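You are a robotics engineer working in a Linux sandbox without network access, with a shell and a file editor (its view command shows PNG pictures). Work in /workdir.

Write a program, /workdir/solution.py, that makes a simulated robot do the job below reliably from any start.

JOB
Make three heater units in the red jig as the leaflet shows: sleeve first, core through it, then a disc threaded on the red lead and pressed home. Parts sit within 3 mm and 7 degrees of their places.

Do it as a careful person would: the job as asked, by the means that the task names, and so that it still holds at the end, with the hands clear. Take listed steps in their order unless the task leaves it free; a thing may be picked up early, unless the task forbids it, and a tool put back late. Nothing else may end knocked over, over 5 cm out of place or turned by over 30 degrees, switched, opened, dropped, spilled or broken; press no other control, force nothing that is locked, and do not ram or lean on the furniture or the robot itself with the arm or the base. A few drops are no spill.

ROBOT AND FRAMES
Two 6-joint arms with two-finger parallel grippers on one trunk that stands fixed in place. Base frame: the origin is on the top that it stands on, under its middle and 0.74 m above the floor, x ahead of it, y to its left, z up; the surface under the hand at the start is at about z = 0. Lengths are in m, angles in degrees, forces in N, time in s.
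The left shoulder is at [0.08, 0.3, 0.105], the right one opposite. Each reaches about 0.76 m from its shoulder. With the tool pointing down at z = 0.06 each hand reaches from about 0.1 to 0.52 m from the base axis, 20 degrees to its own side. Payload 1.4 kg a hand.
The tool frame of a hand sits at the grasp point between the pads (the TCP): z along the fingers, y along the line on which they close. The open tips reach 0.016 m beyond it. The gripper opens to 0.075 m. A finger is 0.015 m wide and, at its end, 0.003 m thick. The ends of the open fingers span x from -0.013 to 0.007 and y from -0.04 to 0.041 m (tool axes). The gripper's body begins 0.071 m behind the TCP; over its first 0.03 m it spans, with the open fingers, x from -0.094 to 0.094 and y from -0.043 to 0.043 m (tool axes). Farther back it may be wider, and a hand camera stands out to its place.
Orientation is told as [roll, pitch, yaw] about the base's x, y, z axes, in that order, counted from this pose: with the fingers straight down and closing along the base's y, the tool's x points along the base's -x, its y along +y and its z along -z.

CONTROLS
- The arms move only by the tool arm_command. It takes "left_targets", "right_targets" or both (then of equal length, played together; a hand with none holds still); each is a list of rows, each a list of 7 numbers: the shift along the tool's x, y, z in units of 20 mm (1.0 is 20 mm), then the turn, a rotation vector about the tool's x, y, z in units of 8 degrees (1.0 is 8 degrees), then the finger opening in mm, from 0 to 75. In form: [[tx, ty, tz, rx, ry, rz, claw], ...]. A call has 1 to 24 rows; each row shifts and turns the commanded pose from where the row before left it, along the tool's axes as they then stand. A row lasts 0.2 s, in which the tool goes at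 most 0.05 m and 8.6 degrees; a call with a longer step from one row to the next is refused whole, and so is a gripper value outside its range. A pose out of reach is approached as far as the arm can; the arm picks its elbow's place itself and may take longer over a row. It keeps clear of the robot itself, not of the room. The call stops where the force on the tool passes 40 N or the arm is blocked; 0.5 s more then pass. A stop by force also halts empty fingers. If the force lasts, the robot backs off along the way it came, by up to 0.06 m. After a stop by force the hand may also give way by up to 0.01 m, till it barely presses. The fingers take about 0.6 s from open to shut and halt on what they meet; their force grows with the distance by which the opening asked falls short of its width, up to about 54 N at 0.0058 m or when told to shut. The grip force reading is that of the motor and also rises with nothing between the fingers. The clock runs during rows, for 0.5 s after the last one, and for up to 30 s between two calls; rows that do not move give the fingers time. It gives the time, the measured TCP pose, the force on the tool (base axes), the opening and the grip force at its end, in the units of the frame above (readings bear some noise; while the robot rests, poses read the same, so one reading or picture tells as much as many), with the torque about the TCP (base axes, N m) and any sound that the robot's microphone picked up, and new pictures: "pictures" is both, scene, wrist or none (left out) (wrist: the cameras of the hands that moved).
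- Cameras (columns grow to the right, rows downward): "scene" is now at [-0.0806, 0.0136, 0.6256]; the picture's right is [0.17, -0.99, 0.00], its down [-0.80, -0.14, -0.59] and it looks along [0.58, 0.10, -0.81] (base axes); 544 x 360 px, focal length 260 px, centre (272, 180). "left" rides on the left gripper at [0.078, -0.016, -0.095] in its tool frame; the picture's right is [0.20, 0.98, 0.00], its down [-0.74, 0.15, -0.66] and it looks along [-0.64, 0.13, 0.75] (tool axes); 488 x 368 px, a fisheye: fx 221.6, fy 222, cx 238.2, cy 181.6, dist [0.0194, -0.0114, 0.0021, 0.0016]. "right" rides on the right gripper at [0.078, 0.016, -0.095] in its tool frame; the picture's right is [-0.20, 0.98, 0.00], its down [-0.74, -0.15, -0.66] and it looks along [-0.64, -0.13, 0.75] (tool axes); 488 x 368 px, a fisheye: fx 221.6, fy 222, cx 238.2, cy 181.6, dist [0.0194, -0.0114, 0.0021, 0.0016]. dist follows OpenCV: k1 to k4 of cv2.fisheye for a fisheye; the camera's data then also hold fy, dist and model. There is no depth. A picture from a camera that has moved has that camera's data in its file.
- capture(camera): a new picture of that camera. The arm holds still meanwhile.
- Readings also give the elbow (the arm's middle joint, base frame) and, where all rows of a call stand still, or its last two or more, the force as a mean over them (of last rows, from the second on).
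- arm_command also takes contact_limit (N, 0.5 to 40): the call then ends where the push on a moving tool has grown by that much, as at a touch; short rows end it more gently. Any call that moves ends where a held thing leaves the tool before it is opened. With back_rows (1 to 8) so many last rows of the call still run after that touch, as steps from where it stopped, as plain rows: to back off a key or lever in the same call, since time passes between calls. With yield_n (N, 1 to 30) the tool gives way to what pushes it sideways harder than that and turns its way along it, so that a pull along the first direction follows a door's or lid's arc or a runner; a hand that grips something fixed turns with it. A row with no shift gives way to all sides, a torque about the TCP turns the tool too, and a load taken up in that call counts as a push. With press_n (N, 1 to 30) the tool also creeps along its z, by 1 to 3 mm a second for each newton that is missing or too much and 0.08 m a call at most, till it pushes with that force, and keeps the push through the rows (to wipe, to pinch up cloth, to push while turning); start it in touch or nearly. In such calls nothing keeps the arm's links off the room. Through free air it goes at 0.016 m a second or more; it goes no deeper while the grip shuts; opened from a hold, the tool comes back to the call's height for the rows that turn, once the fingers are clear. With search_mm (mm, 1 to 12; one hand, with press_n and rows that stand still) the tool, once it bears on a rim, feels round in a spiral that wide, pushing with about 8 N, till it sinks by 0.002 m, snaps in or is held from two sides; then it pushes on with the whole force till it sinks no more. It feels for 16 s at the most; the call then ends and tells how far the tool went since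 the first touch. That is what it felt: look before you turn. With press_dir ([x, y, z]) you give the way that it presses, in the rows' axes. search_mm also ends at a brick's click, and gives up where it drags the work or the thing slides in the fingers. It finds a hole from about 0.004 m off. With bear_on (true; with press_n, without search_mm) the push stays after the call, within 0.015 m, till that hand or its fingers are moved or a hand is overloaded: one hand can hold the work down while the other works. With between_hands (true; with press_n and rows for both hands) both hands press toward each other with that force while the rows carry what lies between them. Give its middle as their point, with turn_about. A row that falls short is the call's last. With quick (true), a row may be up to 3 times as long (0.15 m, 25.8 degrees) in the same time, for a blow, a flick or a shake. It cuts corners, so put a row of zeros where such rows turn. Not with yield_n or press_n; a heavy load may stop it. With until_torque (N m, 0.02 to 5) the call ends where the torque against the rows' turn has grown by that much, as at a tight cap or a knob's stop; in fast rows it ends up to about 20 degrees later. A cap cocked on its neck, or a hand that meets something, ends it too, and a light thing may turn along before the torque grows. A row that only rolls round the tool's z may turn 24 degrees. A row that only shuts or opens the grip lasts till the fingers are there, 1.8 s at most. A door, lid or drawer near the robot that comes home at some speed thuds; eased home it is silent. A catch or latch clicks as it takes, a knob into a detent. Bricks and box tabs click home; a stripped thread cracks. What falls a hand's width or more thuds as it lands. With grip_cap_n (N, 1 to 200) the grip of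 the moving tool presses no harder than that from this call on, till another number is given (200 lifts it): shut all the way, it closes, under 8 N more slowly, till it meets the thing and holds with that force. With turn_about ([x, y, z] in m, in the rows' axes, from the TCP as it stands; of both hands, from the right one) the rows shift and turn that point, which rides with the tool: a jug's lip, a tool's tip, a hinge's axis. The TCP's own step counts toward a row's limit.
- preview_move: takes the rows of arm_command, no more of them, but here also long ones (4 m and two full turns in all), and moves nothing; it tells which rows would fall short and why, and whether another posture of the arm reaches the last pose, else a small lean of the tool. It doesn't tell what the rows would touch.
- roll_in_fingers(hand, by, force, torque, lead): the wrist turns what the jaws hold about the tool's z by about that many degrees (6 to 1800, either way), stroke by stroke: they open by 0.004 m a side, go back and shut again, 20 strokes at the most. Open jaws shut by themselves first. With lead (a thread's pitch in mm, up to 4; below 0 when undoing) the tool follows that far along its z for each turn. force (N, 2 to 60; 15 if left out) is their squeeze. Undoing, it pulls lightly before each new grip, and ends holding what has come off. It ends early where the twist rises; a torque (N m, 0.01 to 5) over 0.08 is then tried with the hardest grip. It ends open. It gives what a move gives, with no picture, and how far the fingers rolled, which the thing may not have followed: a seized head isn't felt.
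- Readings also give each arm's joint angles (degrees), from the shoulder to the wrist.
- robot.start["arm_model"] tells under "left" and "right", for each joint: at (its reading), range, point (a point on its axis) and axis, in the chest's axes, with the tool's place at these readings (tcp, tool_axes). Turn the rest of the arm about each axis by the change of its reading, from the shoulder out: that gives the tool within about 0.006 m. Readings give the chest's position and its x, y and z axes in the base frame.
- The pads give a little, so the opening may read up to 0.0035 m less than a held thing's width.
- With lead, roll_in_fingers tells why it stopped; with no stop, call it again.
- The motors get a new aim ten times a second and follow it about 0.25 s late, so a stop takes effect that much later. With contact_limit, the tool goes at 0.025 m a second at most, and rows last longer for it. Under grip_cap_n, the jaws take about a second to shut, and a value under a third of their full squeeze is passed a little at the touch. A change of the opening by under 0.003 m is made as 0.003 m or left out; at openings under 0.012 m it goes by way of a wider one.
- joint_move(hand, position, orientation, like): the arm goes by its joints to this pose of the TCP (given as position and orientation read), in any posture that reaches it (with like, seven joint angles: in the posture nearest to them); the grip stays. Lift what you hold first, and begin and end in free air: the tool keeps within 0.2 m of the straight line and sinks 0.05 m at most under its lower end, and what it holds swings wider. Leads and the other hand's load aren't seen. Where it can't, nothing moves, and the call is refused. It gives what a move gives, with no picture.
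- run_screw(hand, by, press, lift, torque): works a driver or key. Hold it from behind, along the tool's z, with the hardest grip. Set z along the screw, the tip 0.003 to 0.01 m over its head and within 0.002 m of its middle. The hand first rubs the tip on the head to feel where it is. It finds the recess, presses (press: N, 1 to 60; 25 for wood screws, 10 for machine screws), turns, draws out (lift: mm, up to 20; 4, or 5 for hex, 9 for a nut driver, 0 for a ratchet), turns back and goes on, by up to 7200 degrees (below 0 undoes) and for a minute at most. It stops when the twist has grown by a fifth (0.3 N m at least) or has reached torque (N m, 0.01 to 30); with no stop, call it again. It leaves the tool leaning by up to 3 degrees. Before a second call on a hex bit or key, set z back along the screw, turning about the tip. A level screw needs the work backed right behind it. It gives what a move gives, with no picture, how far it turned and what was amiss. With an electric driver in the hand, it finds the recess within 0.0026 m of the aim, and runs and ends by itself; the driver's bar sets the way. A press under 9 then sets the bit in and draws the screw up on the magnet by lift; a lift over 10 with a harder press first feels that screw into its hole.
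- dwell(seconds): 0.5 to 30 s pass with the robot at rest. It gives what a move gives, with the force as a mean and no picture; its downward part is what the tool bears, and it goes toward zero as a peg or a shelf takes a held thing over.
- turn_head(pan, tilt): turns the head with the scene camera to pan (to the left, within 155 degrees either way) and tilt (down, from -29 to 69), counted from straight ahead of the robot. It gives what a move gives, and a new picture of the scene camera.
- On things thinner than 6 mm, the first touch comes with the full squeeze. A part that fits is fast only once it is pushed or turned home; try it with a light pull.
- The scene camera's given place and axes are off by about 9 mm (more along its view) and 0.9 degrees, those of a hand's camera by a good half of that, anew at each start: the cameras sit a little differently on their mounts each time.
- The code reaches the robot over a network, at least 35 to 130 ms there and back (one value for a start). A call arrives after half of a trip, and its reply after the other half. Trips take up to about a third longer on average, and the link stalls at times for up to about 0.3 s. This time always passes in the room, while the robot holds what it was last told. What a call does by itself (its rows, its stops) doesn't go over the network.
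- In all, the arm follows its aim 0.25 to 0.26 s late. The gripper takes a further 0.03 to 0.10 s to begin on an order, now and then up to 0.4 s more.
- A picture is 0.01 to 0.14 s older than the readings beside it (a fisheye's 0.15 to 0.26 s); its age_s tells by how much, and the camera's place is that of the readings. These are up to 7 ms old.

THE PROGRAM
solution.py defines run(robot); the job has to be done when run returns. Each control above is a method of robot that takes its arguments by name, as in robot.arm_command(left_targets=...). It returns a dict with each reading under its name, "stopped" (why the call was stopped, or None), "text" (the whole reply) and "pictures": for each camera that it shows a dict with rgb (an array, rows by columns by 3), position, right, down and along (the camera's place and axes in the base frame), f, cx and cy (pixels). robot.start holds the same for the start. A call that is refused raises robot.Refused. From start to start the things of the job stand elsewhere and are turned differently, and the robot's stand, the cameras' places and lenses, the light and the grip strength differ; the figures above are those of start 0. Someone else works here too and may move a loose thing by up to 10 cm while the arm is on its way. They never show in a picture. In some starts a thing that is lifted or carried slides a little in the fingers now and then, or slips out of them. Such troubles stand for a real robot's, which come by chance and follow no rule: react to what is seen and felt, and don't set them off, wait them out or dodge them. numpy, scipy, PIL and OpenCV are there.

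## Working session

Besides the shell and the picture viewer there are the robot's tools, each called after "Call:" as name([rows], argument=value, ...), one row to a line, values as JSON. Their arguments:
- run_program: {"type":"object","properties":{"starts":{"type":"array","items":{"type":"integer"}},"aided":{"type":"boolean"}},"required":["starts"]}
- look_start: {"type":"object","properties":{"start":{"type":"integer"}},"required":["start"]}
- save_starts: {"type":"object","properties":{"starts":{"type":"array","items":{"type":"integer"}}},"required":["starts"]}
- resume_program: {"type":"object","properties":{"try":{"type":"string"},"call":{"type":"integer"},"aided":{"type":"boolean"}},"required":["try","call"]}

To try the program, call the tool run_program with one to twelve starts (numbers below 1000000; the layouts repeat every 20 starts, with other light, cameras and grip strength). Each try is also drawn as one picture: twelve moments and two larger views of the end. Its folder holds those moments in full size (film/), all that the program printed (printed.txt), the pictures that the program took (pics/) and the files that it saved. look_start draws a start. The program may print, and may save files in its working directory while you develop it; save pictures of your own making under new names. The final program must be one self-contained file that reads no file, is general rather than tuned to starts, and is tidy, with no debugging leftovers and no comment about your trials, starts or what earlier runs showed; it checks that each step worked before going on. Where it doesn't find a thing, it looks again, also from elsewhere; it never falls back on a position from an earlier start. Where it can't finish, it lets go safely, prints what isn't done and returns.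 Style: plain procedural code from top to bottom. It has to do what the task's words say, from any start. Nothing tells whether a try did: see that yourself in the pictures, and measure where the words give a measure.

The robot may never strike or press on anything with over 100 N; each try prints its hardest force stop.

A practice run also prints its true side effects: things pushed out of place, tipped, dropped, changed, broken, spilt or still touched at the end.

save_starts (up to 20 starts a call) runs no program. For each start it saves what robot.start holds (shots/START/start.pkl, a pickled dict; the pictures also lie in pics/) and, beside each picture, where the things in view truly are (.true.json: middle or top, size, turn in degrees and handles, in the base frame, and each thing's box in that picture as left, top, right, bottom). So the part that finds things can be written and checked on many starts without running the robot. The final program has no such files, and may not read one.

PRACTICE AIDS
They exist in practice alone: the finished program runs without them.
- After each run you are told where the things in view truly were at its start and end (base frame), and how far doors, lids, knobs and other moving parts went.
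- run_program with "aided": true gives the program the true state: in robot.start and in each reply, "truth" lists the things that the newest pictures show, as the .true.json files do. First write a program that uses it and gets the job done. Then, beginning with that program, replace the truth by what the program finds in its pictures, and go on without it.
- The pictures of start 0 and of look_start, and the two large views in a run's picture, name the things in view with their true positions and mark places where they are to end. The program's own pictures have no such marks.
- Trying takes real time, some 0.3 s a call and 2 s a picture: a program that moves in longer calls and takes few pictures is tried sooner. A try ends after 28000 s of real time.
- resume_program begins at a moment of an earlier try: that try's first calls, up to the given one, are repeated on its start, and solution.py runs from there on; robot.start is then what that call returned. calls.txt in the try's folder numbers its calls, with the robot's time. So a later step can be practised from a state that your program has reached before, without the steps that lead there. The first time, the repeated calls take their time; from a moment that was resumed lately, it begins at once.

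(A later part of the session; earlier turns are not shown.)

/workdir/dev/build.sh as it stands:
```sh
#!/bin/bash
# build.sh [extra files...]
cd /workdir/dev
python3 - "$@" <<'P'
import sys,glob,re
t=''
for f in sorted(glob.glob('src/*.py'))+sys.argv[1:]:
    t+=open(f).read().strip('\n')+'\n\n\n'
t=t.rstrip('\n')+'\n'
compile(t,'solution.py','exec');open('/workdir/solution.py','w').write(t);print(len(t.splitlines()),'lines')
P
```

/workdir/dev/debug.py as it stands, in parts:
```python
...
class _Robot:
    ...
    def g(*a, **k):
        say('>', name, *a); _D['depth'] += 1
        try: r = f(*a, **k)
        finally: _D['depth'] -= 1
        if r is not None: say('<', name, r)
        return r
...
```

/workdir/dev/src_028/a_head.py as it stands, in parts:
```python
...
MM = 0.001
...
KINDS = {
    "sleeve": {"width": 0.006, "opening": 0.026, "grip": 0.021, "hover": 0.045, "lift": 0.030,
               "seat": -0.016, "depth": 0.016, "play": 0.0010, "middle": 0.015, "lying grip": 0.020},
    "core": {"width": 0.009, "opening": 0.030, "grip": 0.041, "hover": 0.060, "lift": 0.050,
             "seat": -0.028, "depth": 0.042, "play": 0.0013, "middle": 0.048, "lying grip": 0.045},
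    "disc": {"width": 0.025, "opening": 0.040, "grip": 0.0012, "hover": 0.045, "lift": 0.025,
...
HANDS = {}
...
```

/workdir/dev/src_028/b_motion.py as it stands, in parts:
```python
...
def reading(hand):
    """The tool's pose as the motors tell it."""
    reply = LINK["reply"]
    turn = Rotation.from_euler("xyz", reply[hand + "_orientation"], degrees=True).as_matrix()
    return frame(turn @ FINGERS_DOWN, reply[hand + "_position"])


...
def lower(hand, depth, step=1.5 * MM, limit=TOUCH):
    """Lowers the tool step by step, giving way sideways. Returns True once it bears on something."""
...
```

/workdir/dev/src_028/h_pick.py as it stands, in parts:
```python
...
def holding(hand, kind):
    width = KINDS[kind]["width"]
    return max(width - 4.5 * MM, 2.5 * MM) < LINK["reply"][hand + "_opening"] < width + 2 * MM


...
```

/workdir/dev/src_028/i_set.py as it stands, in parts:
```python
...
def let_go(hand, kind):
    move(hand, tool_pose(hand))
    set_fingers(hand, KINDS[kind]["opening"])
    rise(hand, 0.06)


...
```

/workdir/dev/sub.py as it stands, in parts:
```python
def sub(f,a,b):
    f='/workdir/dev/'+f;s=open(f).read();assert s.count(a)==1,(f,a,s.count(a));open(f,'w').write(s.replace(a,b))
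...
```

```bash
cd /workdir/dev; cat src/g_survey.py src/h_pick.py
```

```text
# ---------------------------------------------------------------- finding things

def rest(hand, yaw):
    base = HANDS[hand]["base"]
    yaw *= np.sign(base[1])
    travel(hand, frame(hand_axes(yaw, 20), base + about_z(yaw) @ [0.27, 0.0, 0.16]))
    HANDS[hand]["busy"] = False


def use(hand):
    """Sends the other hand to rest on its own side, so that this one has the table to itself."""
    for other, state in HANDS.items():
        if other != hand and state["busy"]:
            near = np.linalg.norm((PLACES["jig"][:3, 3] - state["base"])[:2])
            rest(other, np.interp(near, (0.15, 0.35), (70, 30)))
        state["busy"] = other == hand


def hands_near(place):
    """The hand that sees this place best, and the other one too if the place is awkward for it."""
    misfits = {hand: abs(np.linalg.norm((place - state["base"])[:2]) - 0.28) for hand, state in HANDS.items()}
    hands = sorted(HANDS, key=misfits.get)
    return hands if misfits[hands[0]] > 0.08 else hands[:1]


def look_down_on(hand, place, turn=0.0):
    """A picture from high above the place."""
    use(hand)
    out = (place - HANDS[hand]["base"]) * [1, 1, 0]
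    far = np.clip(np.linalg.norm(out) - 0.03, 0.2, 0.46)
    lean = np.interp(np.linalg.norm(out) - far, (-0.08, 0.03, 0.2), (0, 18, 35))
    travel(hand, frame(hand_axes(bearing(out) + turn, lean), HANDS[hand]["base"] + far * unit(out) + 0.14 * UP))
    return look(hand)


def spot_in_scenes(views, name, centre=(0.3, 0.12), span=0.45, avoid=()):
    """The best match for a block in these scene pictures. The newest one counts most."""
    found = [spot_block(view, name, np.array(centre), span, avoid) for view in views]
    return max([(pose, score - 0.1) for pose, score in found[:-1]] + found[-1:], key=lambda match: match[1])


def overview(views):
    """The rough places of all blocks, or None. While an arm hides one, both swing away for another picture."""
    for yaw in (None, 75, 10):
        for hand in HANDS if yaw else ():
            rest(hand, yaw)
        views = views + [take_picture("scene")]
        found = {name: spot_in_scenes(views, name) for name in ("jig", "tray")}
        first = spot_in_scenes(views, "sleeve holder")[0][:2, 3]
        second = spot_in_scenes(views, "sleeve holder", avoid=[first])[0][:2, 3]
        for name, place in zip(("sleeve holder", "core holder"), sorted((first, second), key=lambda p: p[0])):
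            found[name] = spot_in_scenes(views, name, place, 0.02)
        if all(score > (0.55 if "holder" in name else 0.35) for name, (_, score) in found.items()):
            return {name: pose for name, (pose, _) in found.items()}
    return None


def survey(hand, name):
    """Looks for a block from above, round where it was last seen. Returns the picture, or None."""
    others = [PLACES[other][:3, 3] for other in BLOCKS if other != name]
    for count, turn in enumerate((0, 35, -35, 0, 35)):
        if count == 3:
            use(None)
            PLACES[name] = (overview([]) or PLACES)[name]
        view = look_down_on(hand, PLACES[name][:3, 3], turn)
        pose, score = spot_block(view, name, PLACES[name][:3, 3], 0.13, others)
        if score < 0.3:
            continue
        moved = apart(pose, PLACES[name])
        PLACES[name] = pose @ frame(about_z(0 if pose[:3, 0] @ PLACES[name][:3, 0] > 0 else 180))
        if moved < 0.05 and (name == "tray" or sight_block(hand, view, name)):
            return view
    return None


def in_holder(view, kind, index):
    """The pose of the part in this hole of its holder, or None if the hole is empty."""
    name = kind + " holder"
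    sunk = BLOCKS[name][3] - FLOOR
    doubt = spread((0.8, 0.8, 0.3), (1.5, 1.5, 12 if kind == "core" else 1))
    pose, report = see_part(view, kind, socket(name, index, -sunk), doubt, sunk + MM)
    return pose if report["share"] > 0.45 else None


def take_stock(kind, hand=None):
    """Finds the parts of this kind that are still to be fitted."""
    name = "tray" if kind == "disc" else kind + " holder"
    view = survey(hand or hands_near(PLACES[name][:3, 3])[0], name)
    if view is None:
        STOCK[kind] = []
    elif kind == "disc":
        STOCK[kind] = spot_discs(view, PLACES[name][:3, 3], 0.14, FLOOR)
    else:
        STOCK[kind] = [pose for pose in (in_holder(view, kind, k) for k in range(3)) if pose is not None]


def find_things():
    """The first look round. Each hand sees a block, which also tells it which way is up."""
    places = overview([make_view(LINK["robot"].start["pictures"]["scene"])])
    if places is None:
        return False
    PLACES.update(places)
    LINK["last seen"] = places["jig"][:3, 3]
    if survey("left", "jig") is None and survey("right", "jig") is None:
        return False
    for _ in range(2):
        take_stock("sleeve", "right")
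        take_stock("core")
        if STOCK["sleeve"] or STOCK["core"]:
            return True
        PLACES["sleeve holder"], PLACES["core holder"] = PLACES["core holder"], PLACES["sleeve holder"]
    return False


def hide_post(view, pose, half_width, height):
    hide(view, pose, np.vstack([CORNERS * half_width, CORNERS * half_width + height * UP]))


def hide_known(view, radius):
    """Masks what could pass for a fallen part: the jig's label and brackets, and the parts that stand in holes."""
    length, width, _, top = BLOCKS["jig"]
    side = apply(inverse(PLACES["jig"]), view["eye"][:3, 3])[1]
    if abs(side) > width / 2:
        hide(view, PLACES["jig"], list(itertools.product((-0.05, 0.05), (np.sign(side) * width / 2,), (-top, -0.016))))
    for end in (-1, 1):
        hide_post(view, PLACES["jig"] @ frame(None, [end * (length / 2 + 0.010), 0.0, -top]), 0.012, 0.008)
    for hole, count in enumerate(UNITS):
        hide_post(view, socket("jig", hole), radius if count else 2 * MM, STANDING[count])
    for kind, height in (("sleeve", 0.018), ("core", 0.063)):
        for part in STOCK[kind]:
            hide_post(view, socket(kind + " holder", holder_hole(kind, part)), 5 * MM, height)


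def block_under(point):
    return next((name for name in BLOCKS if outside(name, point) < 0), None)


def lies_in_the_open(view, foot):
    """True if this point is clear of the robot, and the picture shows round it the surface that should be there."""
    surface = colour_maps(view)[block_under(foot) or "table"]
    to_robot = min(np.linalg.norm((foot - state["base"])[:2]) for state in HANDS.values())
    return to_robot > 0.09 and plan_view(view, surface, foot[2], foot, 0.022, 2 * MM)[0].mean() > 0.25


def spot_strays(hand, kind, place, turn):
    """Looks down on a place for fallen parts. Returns their poses, each with a score."""
    view, feet = look_down_on(hand, place, turn), points_round(place * [1, 1, 0], 0.13)
    for name in ("sleeve holder", "core holder", "jig"):
        if outside(name, place) < 0.08:
            sight_block(hand, view, name)
    hide_known(view, DISC_RADIUS if kind == "disc" else 5 * MM)
    if kind == "disc":
        found = [(disc, 1.0) for level in [0.0, *map(floor_on, BLOCKS)] for disc in spot_discs(view, place, 0.15, level)
                 if ground(disc[:3, 3]) == level and all(apart(disc, other) > 0.02 for other in STOCK[kind])]
    else:
        feet[:, 2] = ground(feet)
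        found = spot_loose(view, kind, feet, np.arange(0, 360, 2.5) if kind == "core" else np.arange(0, 180, 5.0))
        found += spot_loose(view, kind, feet, [None]) if kind == "sleeve" else []
    return [(pose, score) for pose, score in found if lies_in_the_open(view, foot_of(kind, pose))]


def find_stray(kind):
    """Searches round where a part was last seen, then between the blocks, until two pictures agree on it."""
    jig = PLACES["jig"][:3, 3]
    places = [jig + share * (PLACES[name][:3, 3] - jig) for name in BLOCKS if name != "jig" for share in (0.5, 1.0)]
    start, seen, pairs = LINK["last seen"], [], []
    for count, place in enumerate([start] + sorted(places + [jig], key=lambda place: np.linalg.norm(place - start))):
        for hand, turn in itertools.product(hands_near(place), (30, -30, 0)):
            found = spot_strays(hand, kind, place, turn)
            pairs += [(pose, score + other_score) for pose, score in found for other, other_score in seen
                      if np.linalg.norm(foot_of(kind, pose) - foot_of(kind, other)) < 0.010
                      and abs(pose[:3, 2] @ other[:3, 2]) > 0.97]
            seen += found
            pose, score = max(pairs, key=lambda pair: pair[1], default=(None, 0.0))
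            if score > (1.5, 1.35, 1.2)[min(count, 2)]:
                return [pose]
    return []
# ---------------------------------------------------------------- taking a part

def at_source(kind, grip, part, height=0.0):
    if is_lying(part):
        return lying_grip_pose(kind, shifted(part, height * UP), *grip["pick"])
    return grip_pose(kind, part[:3, 3] + height * UP, *grip["pick"])


def at_seat(kind, grip, height=0.0):
    return grip_pose(kind, socket("jig", grip["hole"], KINDS[kind]["seat"] + height)[:3, 3], *grip["set"])


def can_reach(hand, pose):
    use(hand)
    goal = as_command(hand, pose)
    return "every row is in reach" in preview(hand, route(hand, HANDS[hand]["aim"], goal)[:-1] + [goal])


def choose_grip(kind, holes):
    """The best way of bringing a part in stock to one of these holes that the arm can really do."""
    lying = [part for part in STOCK[kind] if is_lying(part)]
    for _ in range(25):
        grip = (plan_lying(kind, holes, lying[0]) if lying else None) or plan_grip(kind, holes)
        if grip is None:
            return None
        stands = [at_source(kind, grip, grip["source"])] + ([at_seat(kind, grip)] if "hole" in grip else [])
        refused = [(grip["hand"], pose) for pose in stands if not can_reach(grip["hand"], pose)]
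        if not refused:
            return grip
        TROUBLES.extend(refused)
    return None


def reach_into_holder(kind, grip):
    """Brings the open fingers round a part in its holder. Returns the part's pose, or None if it is gone."""
    hand, name = grip["hand"], kind + " holder"
    index = holder_hole(kind, grip["source"])
    view = look(hand)
    part = in_holder(view, kind, index) if sight_block(hand, view, name) else None
    if part is None:
        return None
    inside = inverse(PLACES[name]) @ part
    move(hand, within_reach(hand, at_source(kind, grip, part, KINDS[kind]["hover"])))
    for height in (0.012, 0.0, 0.0, 0.0):
        if not settle(hand, at_source(kind, grip, part, height), within=0.8 * MM):
            return None
        if not sight_block(hand, look(hand), name, close=True):
            return None
        part = PLACES[name] @ inside
        miss = np.linalg.norm((at_source(kind, grip, part) - tool_pose(hand))[:3, 3])
        if miss < 1.3 * MM:
            break
    return part if miss < 3 * MM else None


def reach_round(kind, grip):
    """Brings the open fingers round a loose part. A light touch on what it rests on tells its height."""
    hand, part = grip["hand"], grip["source"]
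    block = block_under(foot_of(kind, part))
    if block not in (None, "tray"):
        inside = inverse(PLACES[block]) @ part
        if sight_block(hand, look(hand), block):
            part = PLACES[block] @ inside
            settle(hand, at_source(kind, grip, part, KINDS[kind]["hover"]), within=3 * MM)
    for doubt, height in (((15, 15, 2.5), 0.018), ((2, 2, 1), 0.012)):
        part = refind(look(hand), kind, part, doubt)
        if part is None:
            return None
        settle(hand, at_source(kind, grip, part, height), within=MM)
    if not lower(hand, 0.03 + (0.0 if is_lying(part) else KINDS[kind]["grip"]), 2 * MM):
        return None
    view = look(hand)
    part = along_ray(view, part, foot_of(kind, part), apply(view["tool"], TIP_CORNERS)[:, 2].min())
    for doubt in ((3, 3, 0.05), (1.5, 1.5, 0.05)):
        part = refind(view, kind, part, doubt)
        if part is None:
            return None
        settle(hand, at_source(kind, grip, part), within=0.6 * MM)
        view = look(hand)
    return part


def along_ray(view, pose, place, height):
    """The pose, slid along the camera's line of sight through place, until that is at this height."""
    ray = place - view["eye"][:3, 3]
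    return shifted(pose, ray * (height - place[2]) / ray[2])


def holding(hand, kind):
    width = KINDS[kind]["width"]
    return max(width - 4.5 * MM, 2.5 * MM) < LINK["reply"][hand + "_opening"] < width + 2 * MM


def pinch_height(kind):
    return KINDS[kind]["grip"] + 4 * MM


def between_pads(kind, pose):
    """A part's pose in the tool frame once the pads have centred and straightened it."""
    pinch = pinch_height(kind)
    axis = unit(pose[:3, 2] * [1, 0, 1])
    turn = np.c_[np.cross([0, 1, 0], axis), [0, 1, 0], axis]
    return frame(turn, apply(pose, pinch * UP) * [1, 0, 1] - pinch * axis)


def pick(kind, grip):
    """Takes the part and lifts it. Returns its pose in the tool frame, or None."""
    hand, facts = grip["hand"], KINDS[kind]
    LINK["last seen"] = foot_of(kind, grip["source"])
    index = np.argmin([np.linalg.norm(foot_of(kind, pose) - LINK["last seen"]) for pose in STOCK[kind]])
    if not travel(hand, at_source(kind, grip, grip["source"], facts["hover"]), opening=facts["opening"]):
        return None
    part = (reach_into_holder if holder_of(kind, grip["source"]) else reach_round)(kind, grip)
    if part is None:
        return None
    held = between_pads(kind, inverse(tool_pose(hand)) @ part)
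    set_fingers(hand, 0.0)
    if holding(hand, kind):
        rise(hand, facts["lift"])
    if not holding(hand, kind):
        set_fingers(hand, facts["opening"])
        return None
    del STOCK[kind][index]
    grip["source"] = part
    return held
```

```bash
cd /workdir/dev; cat src/i_set.py src/k_run.py
```

```text
# ---------------------------------------------------------------- fitting a part

# Where each try aims, ahead of and beside the place that the camera gives, in units of the part's play.
# A part that was swung upright sits a little forward in the fingers.
TRIES = np.array([[0, 0, 0], [0, 0, 0], [-1, 0, 0], [1, 0, 0], [0, 1, 0], [0, -1, 0], [-2, 0, 0], [2, 0, 0]])
TRIES_RAISED = np.array([[-0.7, 0, 0], [-1.7, 0, 0], [0.4, 0, 0]])


def see_seated(view, kind, hole, slack=0.2):
    """Fits a part at its seat in the jig, with this much doubt in mm about its height."""
    seat = KINDS[kind]["seat"]
    sunk = {"sleeve": MM - seat, "core": PIN_LENGTH, "disc": 0.0}[kind]
    lean = 2.5 if kind == "disc" else 1.2
    doubt = spread((0.5, 0.5, slack), (lean, lean, 12 if kind == "core" else 1))
    guess = socket("jig", hole, seat) @ frame(about_z(TURNS.get(hole, 0.0)))
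    return see_part(view, kind, guess, doubt, sunk, pivot=-seat)


def find_mouth(view, kind, hole):
    """Where the part's lower end has to go in, in the jig's frame."""
    mouth = socket("jig", hole, KINDS[kind]["seat"] + KINDS[kind]["depth"])[:3, 3]
    if kind != "sleeve":
        below, length = ("sleeve", SLEEVE_LENGTH) if kind == "core" else ("core", CORE_LENGTH)
        pose, report = see_seated(view, below, hole)
        if report["share"] > 0.5:
            mouth = apply(pose, length * UP)
    return apply(inverse(PLACES["jig"]), mouth)


def over(grip, held, place, by=0.0):
    """The tool's pose that holds the part upright with its lower end at this place of the jig, plus by."""
    axes = hand_axes(*grip["set"])
    turn = turn_onto(axes @ held[:3, 2], UP) @ axes
    return frame(turn, apply(PLACES["jig"], place) + by - turn @ held[:3, 3])


def look_at_jig(hand):
    view = look(hand)
    sight_block(hand, view, "jig", close=True)
    return view


def see_held_disc(view, held):
    """The disc's pose in the tool frame as this picture shows it."""
    pose, report = see_part(view, "disc", view["tool"] @ held, spread((0.4, 0.6, 2), (1.5, 6, 1)), pivot=5 * MM)
    return inverse(view["tool"]) @ pose if report["share"] > 0.5 else held


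def see_touching(view, kind, held):
    """The pose in the tool frame of a sleeve or core whose lower end touches the jig's top."""
    part = view["tool"] @ held
    seen, report = fit([view], end_shape(kind), part, spread((0.01, 1.2, 4), (1, 0.01, 0.01)), blurs=(3, 2, 1.5, 1))
    if report["share"] < 0.45:
        return held
    found = frame(part[:3, :3], along_ray(view, seen, seen[:3, 3], PLACES["jig"][2, 3] - 0.3 * MM)[:3, 3])
    pinch = apply(inverse(found) @ part, pinch_height(kind) * UP)
    swung = pinch[0] - np.clip(pinch[0], -5 * MM, 5 * MM)
    lean = see_lean(view, kind, found, np.degrees(np.arctan2(swung, pinch[2])))
    if abs(lean) > (8.0 if kind == "sleeve" else 2.0):
        found = found @ frame(about_y(lean))
    return inverse(view["tool"]) @ found


def feel_held(kind, grip, held, mouth):
    """Touches a sleeve or core down beside its hole. There one picture tells just where its end is."""
    hand, aside = grip["hand"], PLACES["jig"][:3, :3].T @ about_z(grip["set"][0])[:, 1]
    spot = (mouth + 0.013 * aside * (-1 if aside @ mouth > 0 else 1)) * [1, 1, 0]
    move(hand, over(grip, held, spot, (mouth[2] + 0.010) * UP), stride=0.012)
    move(hand, over(grip, held, spot, 0.007 * UP), stride=0.008)
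    if lower(hand, 0.018):
        held = see_touching(look_at_jig(hand), kind, held)
    rise(hand, mouth[2] + 0.010)
    return held


def insert(kind, grip, held, mouth, offset):
    """One try at the mouth. Returns the height over the jig's top that the part's lower end gets down to."""
    hand = grip["hand"]
    move(hand, over(grip, held, mouth, offset + 0.010 * UP), stride=0.012)
    for gap in (0.005, 0.003, 0.003, 0.003):
        settle(hand, over(grip, held, mouth, offset + gap * UP))
        look_at_jig(hand)
        if gap < 0.004 and apart(tool_pose(hand), over(grip, held, mouth, offset)) < 0.6 * MM:
            break
    if holding(hand, kind) and not lower(hand, 0.009, limit=5.0):
        lower(hand, KINDS[kind]["depth"], 2.5 * MM, 8.0)
    return apply(inverse(PLACES["jig"]) @ look_at_jig(hand)["tool"], held[:3, 3])[2]


def hover(grip, held, mouth):
    """Holds the part well above the mouth until two pictures agree on the jig. Returns the last one, or None."""
    hand = grip["hand"]
    for _ in range(4):
        before, view = PLACES["jig"], look(hand)
        if sight_block(hand, view, "jig") and np.linalg.norm((PLACES["jig"] - before)[:3, 3]) < 3 * MM:
            return view
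        settle(hand, within_reach(hand, over(grip, held, mouth, 0.025 * UP)), within=2 * MM)
    return None


def press_home(hand):
    """Pushes the held disc down its lead. Returns True once it has snapped home."""
    for _ in range(12):
        if "snap" in LINK["heard"] or not command(hand, [shifted(HANDS[hand]["aim"], -2 * MM * UP)]):
            break
    return "snap" in LINK["heard"]


def set_in(kind, grip, held):
    """Puts the held part in. Returns True once a disc has snapped home, or another part is well into its hole."""
    hand, hole, facts = grip["hand"], grip["hole"], KINDS[kind]
    mouth = apply(inverse(PLACES["jig"]), socket("jig", hole, facts["seat"] + facts["depth"])[:3, 3])
    LINK["heard"] = ""
    if not travel(hand, over(grip, held, mouth, 0.032 * UP)):
        return False
    raised = is_lying(grip["source"])
    for offset in facts["play"] * (TRIES_RAISED if raised else TRIES):
        view = hover(grip, held, mouth)
        if view is None or not holding(hand, kind):
            return False
        mouth = find_mouth(view, kind, hole)
        if not raised:
            held = see_held_disc(view, held) if kind == "disc" else feel_held(kind, grip, held, mouth)
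        height = insert(kind, grip, held, mouth, about_z(grip["set"][0]) @ offset)
        if not holding(hand, kind):
            return "snap" in LINK["heard"]
        if kind == "disc" and ("snap" in LINK["heard"] or height < facts["seat"] + 0.010 and press_home(hand)):
            return True
        if kind != "disc" and height < -0.006:
            return True
        rise(hand, mouth[2] - height + 0.028)
        if kind == "disc" and height < facts["seat"] + 0.010:
            break
    return False


def press_loose_disc(grip):
    """If the disc has slipped onto its lead, the fingertips press it home. Returns True once it has snapped."""
    hand = grip["hand"]
    travel(hand, at_seat("disc", grip, 0.05))
    view = look(hand)
    if not sight_block(hand, view, "jig"):
        return False
    if refind(view, "disc", socket("jig", grip["hole"], KINDS["disc"]["seat"] + 3 * MM), (5.5, 5.5, 3)) is None:
        return False
    set_fingers(hand, 0.014)
    settle(hand, at_seat("disc", grip, DISC_HEIGHT + 0.014), within=MM)
    home = lower(hand, 0.02) and press_home(hand)
    rise(hand, 0.06)
    return home


def let_go(hand, kind):
    move(hand, tool_pose(hand))
    set_fingers(hand, KINDS[kind]["opening"])
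    rise(hand, 0.06)


def place_to_lay(kind, grip, held, holes):
    """A block's name, a spot on its top and the tool's pose there. A lying part is to be easy to swing up again."""
    hand, source = grip["hand"], grip["source"]
    names, along, turns = zip(*itertools.product(("sleeve holder", "core holder", "jig"),
                                                 np.arange(-0.065, 0.066, 0.013), np.arange(0.0, 360.0, 15.0)))
    spots = np.array([np.r_[apply(PLACES[name], [x, 0, 0])[:2], floor_on(name)] for name, x in zip(names, along)])
    moves = frame(about_z(np.array(turns)), spots)
    poses = moves @ shifted(at_source(kind, grip, source), -foot_of(kind, source))
    to_holes = np.min([apart(moves, socket("jig", hole)) for hole in range(3)], axis=0)
    costs = low_costs(hand, kind, poses) + 100.0 * (to_holes < 0.02)
    way = plan_raising(kind, holes, poses @ held, costs)["way"] if is_lying(source) else np.argmin(costs)
    return names[way], np.array([along[way], 0.0, 0.0]), shifted(poses[way], -spots[way])


def lay_down(kind, grip, held, holes):
    """Puts the held part down gently on top of a block."""
    hand = grip["hand"]
    name, spot, pose = place_to_lay(kind, grip, held, holes)
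    travel(hand, shifted(pose, apply(PLACES[name], spot) + 0.05 * UP))
    for height in (0.025, 0.008):
        sight_block(hand, look(hand), name)
        settle(hand, shifted(pose, apply(PLACES[name], spot) + height * UP), within=2 * MM)
    LINK["last seen"] = apply(PLACES[name], spot)
    if holding(hand, kind):
        lower(hand, 0.03, 2 * MM)
    let_go(hand, kind)


def is_seated(kind, grip):
    """Looks whether the part sits at its place, from where the hand is and then from two other sides.

    Only a slanted view counts: from straight above, an empty hole looks like a sleeve.
    """
    hand, hole, height = grip["hand"], grip["hole"], KINDS[kind]["seat"]
    for turn in (0, 25, -25):
        if turn:
            travel(hand, at_seat(kind, dict(grip, set=(grip["set"][0] + turn, 15)), 0.06))
        view = look(hand)
        if sight_block(hand, view, "jig") and unit((view["eye"] - socket("jig", hole))[:3, 3])[2] < 0.94:
            pose, report = see_seated(view, kind, hole, 0.2 if kind == "disc" else 1.5)
            seat = socket("jig", hole, height)
            if report["share"] > 0.65 and abs(pose - seat)[2, 3] < 2 * MM and apart(pose, seat) < 5 * MM:
                return True
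    return False
# ---------------------------------------------------------------- the job

def add_part(kind, holes, setbacks):
    """Fetches one part and fits it at one of these holes. Returns False if there is none to be had."""
    if len(STOCK[kind]) < len(holes):
        take_stock(kind)
    if len(STOCK[kind]) < (len(holes) if setbacks else 1) and setbacks < 9:
        STOCK[kind] += find_stray(kind)
    grip = choose_grip(kind, holes)
    if grip is None:
        return False
    hand, held = grip["hand"], pick(kind, grip)
    if held is None:
        TROUBLES.append((hand, at_source(kind, grip, grip["source"])))
        STOCK[kind] = []
        return True
    if "hole" not in grip:
        lay_down(kind, grip, held, holes)
        return True
    home = set_in(kind, grip, held)
    if not home and holding(hand, kind):
        TROUBLES.append((hand, at_seat(kind, grip)))
        lay_down(kind, grip, held, holes)
        return True
    let_go(hand, kind)
    if kind == "core":
        TURNS[grip["hole"]] = grip["set"][0] - bearing(PLACES["jig"][:3, 0])
    if (kind != "disc" or home or press_loose_disc(grip)) and is_seated(kind, grip):
        UNITS[grip["hole"]] += 1
    return True


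def make_units():
    for hand in HANDS:
        if not find_mount(hand):
            print(f"The {hand} camera doesn't make out its fingers; its given place has to do.")
    if not find_things():
        print("The jig, the holders or the tray can't be found.")
        return
    for count, kind in enumerate(KINDS):
        for attempt in range(14):
            holes = [hole for hole in range(3) if UNITS[hole] == count]
            if not holes or not add_part(kind, holes, setbacks=attempt - UNITS.count(count + 1)):
                break
    use(None)


def run(robot):
    for record in (PLACES, TURNS, TROUBLES):
        record.clear()
    LINK.update(robot=robot, reply=robot.start, heard="")
    UNITS[:] = [0, 0, 0]
    STOCK.update(sleeve=[], core=[], disc=[])
    for hand, side in (("left", 1), ("right", -1)):
        HANDS[hand] = {"base": np.array([0.06, 0.3 * side, 0.0]), "aim": reading(hand), "busy": True,
                       "opening": 0.075, "tilt": np.eye(3), "lag": np.zeros(3),
                       "mount": inverse(reading(hand)) @ take_picture(hand)["eye"]}
    try:
        make_units()
    except robot.Refused as refusal:
        print("The robot refused to go on:", refusal)
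    for hole, count in enumerate(UNITS):
        print(f"Unit {hole + 1} " + ("is done." if count == 3 else f"lacks: {', '.join(list(KINDS)[count:])}."))
```

```bash
cd /workdir/dev; ./build.sh; python3 -m pyflakes ../solution.py 2>&1 | head; awk 'length>120{print FILENAME": "FNR": "length}' ../solution.py; python3 - <<'P'
import ast,re
src=open('/workdir/solution.py').read()
t=ast.parse(src)
names=[n.name for n in t.body if isinstance(n,ast.FunctionDef)]
for n in t.body:
    if isinstance(n,ast.Assign):
        for x in ast.walk(n.targets[0]):
            if isinstance(x,ast.Name): names.append(x.id)
for n in names:
    c=len(re.findall(r'\b'+n+r'\b',src))
    if c<2: print('unused',n)
for f in t.body:
    if isinstance(f,ast.FunctionDef):
        st={x.id for x in ast.walk(f) if isinstance(x,ast.Name) and isinstance(x.ctx,ast.Store)}|{a.arg for g in ast.walk(f) if isinstance(g,(ast.FunctionDef,ast.Lambda)) for a in g.args.args}
        ld={x.id for x in ast.walk(f) if isinstance(x,ast.Name) and isinstance(x.ctx,ast.Load)}
        u=st-ld-{'_'}
        if u: print(f.name,'unused locals',u)
        sh=(st&set(names))
        if sh: print(f.name,'shadows',sh)
P
grep -n -i -E "truth|debug|trial|start [0-9]|run [0-9]|open\(|pickle|print" ../solution.py; cat debug.py | head -70; cat final.py; cat odd.sh
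```

```text
1613 lines
python3.13: No module named pyflakes
block_shape unused locals {'view'}
core_shape unused locals {'view'}
disc_shape unused locals {'view'}
end_shape unused locals {'view'}
1178:def lies_in_the_open(view, foot):
1199:    return [(pose, score) for pose, score in found if lies_in_the_open(view, foot_of(kind, pose))]
1586:            print(f"The {hand} camera doesn't make out its fingers; its given place has to do.")
1588:        print("The jig, the holders or the tray can't be found.")
1611:        print("The robot refused to go on:", refusal)
1613:        print(f"Unit {hole + 1} " + ("is done." if count == 3 else f"lacks: {', '.join(list(KINDS)[count:])}."))


# ================================================================ DEBUG
import os, pickle, time, traceback, sys
np.set_printoptions(precision=2, suppress=True, linewidth=250)
_D = dict(depth=0, calls=0, fits=[], pics={}, out=None, t=0.0, pic=None)
def _f(x):
    if isinstance(x, np.ndarray) and x.shape == (4, 4):
        z = x[:3, 2]
        return '<%.1f %.1f %.1f|y%.1f z%.1f,%.1f>' % (*x[:3, 3] * 1e3, bearing(x[:3, 0]), *np.degrees(np.arcsin(np.clip(z[:2], -1, 1))))
    if isinstance(x, dict):
        if 'rgb' in x: return 'pic%s' % x.get('n')
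        return '{' + ' '.join('%s:%s' % (k, _f(v)) for k, v in x.items() if k != 'doubt') + '}'
    if isinstance(x, (list, tuple)): return '[' + ' '.join(map(_f, x[:8])) + ']'
    if isinstance(x, (float, np.floating)): return '%.4g' % x
    if callable(x): return x.__qualname__.split('.')[0]
    return str(x)
def say(*a):
    _D['out'].write('%3d %5.1f %s%s\n' % (_D['calls'], _D['t'], '  ' * _D['depth'], ' '.join(map(_f, a)))); _D['out'].flush()
class _Robot:
    def __init__(s, r): s.r = r; s.start = r.start; s.Refused = r.Refused
    def __getattr__(s, n):
        def call(**k):
            r = getattr(s.r, n)(**k)
            if n != 'preview_move': _D['calls'] += 1; _D['t'] = r.get('time', _D['t'])
            elif 'every row' not in r['text']: say('PREVIEW', r['text'][:140])
            if n == 'capture': r['pictures'][k['camera']]['n'] = _D['calls']; c = _D.setdefault('caps', {}); c[_D['calls']] = len(c)
            if n not in ('capture', 'preview_move'):
                extra = [l for l in r['text'].split('\n') if not l.startswith(('left_', 'right_', 'left joints allow', 'right joints allow', 'time', 'chest', 'head', 'truth'))]
                extra = ' '.join(extra).strip()
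                if extra or r.get('stopped'): say('!!', n, r.get('stopped'), extra[:400])
                if VERBOSE:
                    h = 'left' if 'left_targets' in k else 'right'
                    say('.', h, len(k.get(h + '_targets', [])), 'lag', (np.array(r[h + '_position']) - HANDS[h]['aim'][:3, 3]) * 1e3, r[h + '_force'], r[h + '_opening'], r[h + '_grip_force'])
            if 'truth' in r: _D.setdefault('truth', {})[_D['calls']] = r['truth']
            return r
        return call
def _trace(name):
    f = globals()[name]
    def g(*a, **k):
        say('>', name, *a); _D['depth'] += 1
        try: r = f(*a, **k)
        finally: _D['depth'] -= 1
        if r is not None: say('<', name, r)
        return r
    globals()[name] = g
_fit = fit
def fit(views, shape, guess, doubt, *a, **k):
    pose, rep = _fit(views, shape, guess, doubt, *a, **k)
    v = views[0]
    o = shape(v, apply(inverse(pose), v['eye'][:3, 3])); px, n, seen = outline_pixels(v, pose, o)
    _D.setdefault('poses', []).append((v.get('n'), _D.get('kind'), guess, pose, rep['share']))
    _D['fits'].append((v.get('n'), _f(shape), px.astype(np.float32), seen, rep['share']))
    st = step_of(inverse(guess) @ pose)
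    say('fit', v, _D.pop('kind', None) or shape, 'step', st[:3] * 1e3, np.degrees(st[3:]), 'sh %.2f seen %.2f sw %.2f sc %.0f' % (rep['share'], rep['seen'], rep['swell'], rep['score']))
    return pose, rep
_see = see_part
def see_part(view, kind, *a, **k):
    _D['kind'] = kind
    return _see(view, kind, *a, **k)
_sight = sight_block
def sight_block(hand, view, name, *a, **k):
    r = _sight(hand, view, name, *a, **k)
    _D['pics'][view['n']].update(eye=view['eye'], tool=view['tool'], places=dict(PLACES), over=view.get('over'))
    return r
_look = look
def look(hand):
    v = _look(hand)
    _D['pics'][v['n']] = dict({k: x for k, x in v.items() if k not in ('image', 'slopes', 'rgb', 'clear')}, hand=hand, opening=LINK['reply'][hand + '_opening'], places=dict(PLACES))
    return v
import pickle,numpy as np,glob,sys
worst=[]
for d in sorted(sum([glob.glob(f'/workdir/runs/{p}_*') for p in sys.argv[1:]],[])):
    D=pickle.load(open(d+'/dbg.pkl','rb'));P={}
    for n in sorted(D['truth']):
        for t in D['truth'][n]:
            c=np.array(t['centre'])
            k=t['name'].split()[-1]
            if k in('sleeve','core','disc') and abs(c[2]-dict(sleeve=.031,core=.0465,disc=.061)[k])<.0015 and min(abs(c[0]-x) for x in(.177,.227,.327))<.005: P[k,round((c[1]-.01)/.027)]=(c,t)
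    S=[c for (k,_),(c,t) in P.items() if k=='sleeve'];s=d[14:].ljust(15)
    for kind in('core','disc'):
        o=[(min(np.linalg.norm((c-x)[:2]) for x in S)*1e3,t['tilt']) for (k,_),(c,t) in P.items() if k==kind]
        s+=kind+' '+' '.join('%.2f/%g'%x for x in o if x[0]<6)+'  '
    print(s)
print(t)
#!/bin/bash
# odd.sh RUNPREFIX : only what went otherwise than planned
for d in /workdir/runs/$1_*; do
python3 - $d <<'P'
import sys,re
L=open(sys.argv[1]+'/log.txt').read().split('\n');out=[];ins=0
for l in L:
    n=l.split()[0] if l.strip() else ''
    if '> set_in' in l: ins=0
    if 'INSERT' in l:
        ins+=1;k=l.split('INSERT')[1].split()[0];h=float(re.search(r'above seat (\S+)',l).group(1))
        if h>5: out.append('%s:%s+%.0f'%(n,k[0],h))
    for pat,tag in(('< pick None','pick'),('< set_in False','setin'),('< is_seated False','unseated'),('> find_stray','stray'),('> lay_down','lay'),('out of reach','short'),('PREVIEW','prev'),('left the tool','slip'),('stopped in row','stop'),('leant','leant'),('Traceback','CRASH'),('> press_loose','loose'),('< find_mount False','mount'),('< press_home False','nosnap')):
        if pat in l: out.append(n+':'+tag)
    if '> take_stock' in l and int(n)>40 and 'disc' not in l: out.append(n+':stock')
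picks=sum('> pick ' in l for l in L)
print(sys.argv[1].split('/')[-1],'calls',L[-2].split()[0],'picks',picks,' '.join(out[:25]))
P
done
```

```bash
cd /workdir/dev; python3 - <<'P'
from sub import sub
sub('src/k_run.py','''def run(robot):
''','''def give_up():
    """Sets a part that is still held down on whatever is under it."""
    for hand, kind in itertools.product(HANDS, KINDS):
        if HANDS[hand]["opening"] == 0 and holding(hand, kind):
            HANDS[hand]["aim"] = reading(hand)
            lower(hand, reading(hand)[2, 3], 3 * MM)
            let_go(hand, kind)


def run(robot):
''')
sub('src/k_run.py','''        print("The robot refused to go on:", refusal)
''','''        print("The robot refused to go on:", refusal)
        give_up()
''')
P
cat sub.py; tail -32 src/k_run.py; ./build.sh; cp -r src src_029
```

```text
def sub(f,a,b):
    f='/workdir/dev/'+f;s=open(f).read();assert s.count(a)==1,(f,a,s.count(a));open(f,'w').write(s.replace(a,b))
def cut(f,a,b,new):
    "replace from the start of a up to the start of b (None: end)"
    f='/workdir/dev/'+f;s=open(f).read();assert s.count(a)==1,(f,a,s.count(a));i=s.index(a);j=len(s) if b is None else s.index(b,i);open(f,'w').write(s[:i]+new+s[j:])
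            holes = [hole for hole in range(3) if UNITS[hole] == count]
            if not holes or not add_part(kind, holes, setbacks=attempt - UNITS.count(count + 1)):
                break
    use(None)


def give_up():
    """Sets a part that is still held down on whatever is under it."""
    for hand, kind in itertools.product(HANDS, KINDS):
        if HANDS[hand]["opening"] == 0 and holding(hand, kind):
            HANDS[hand]["aim"] = reading(hand)
            lower(hand, reading(hand)[2, 3], 3 * MM)
            let_go(hand, kind)


def run(robot):
    for record in (PLACES, TURNS, TROUBLES):
        record.clear()
    LINK.update(robot=robot, reply=robot.start, heard="")
    UNITS[:] = [0, 0, 0]
    STOCK.update(sleeve=[], core=[], disc=[])
    for hand, side in (("left", 1), ("right", -1)):
        HANDS[hand] = {"base": np.array([0.06, 0.3 * side, 0.0]), "aim": reading(hand), "busy": True,
                       "opening": 0.075, "tilt": np.eye(3), "lag": np.zeros(3),
                       "mount": inverse(reading(hand)) @ take_picture(hand)["eye"]}
    try:
        make_units()
    except robot.Refused as refusal:
        print("The robot refused to go on:", refusal)
        give_up()
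    for hole, count in enumerate(UNITS):
        print(f"Unit {hole + 1} " + ("is done." if count == 3 else f"lacks: {', '.join(list(KINDS)[count:])}."))
1623 lines
```

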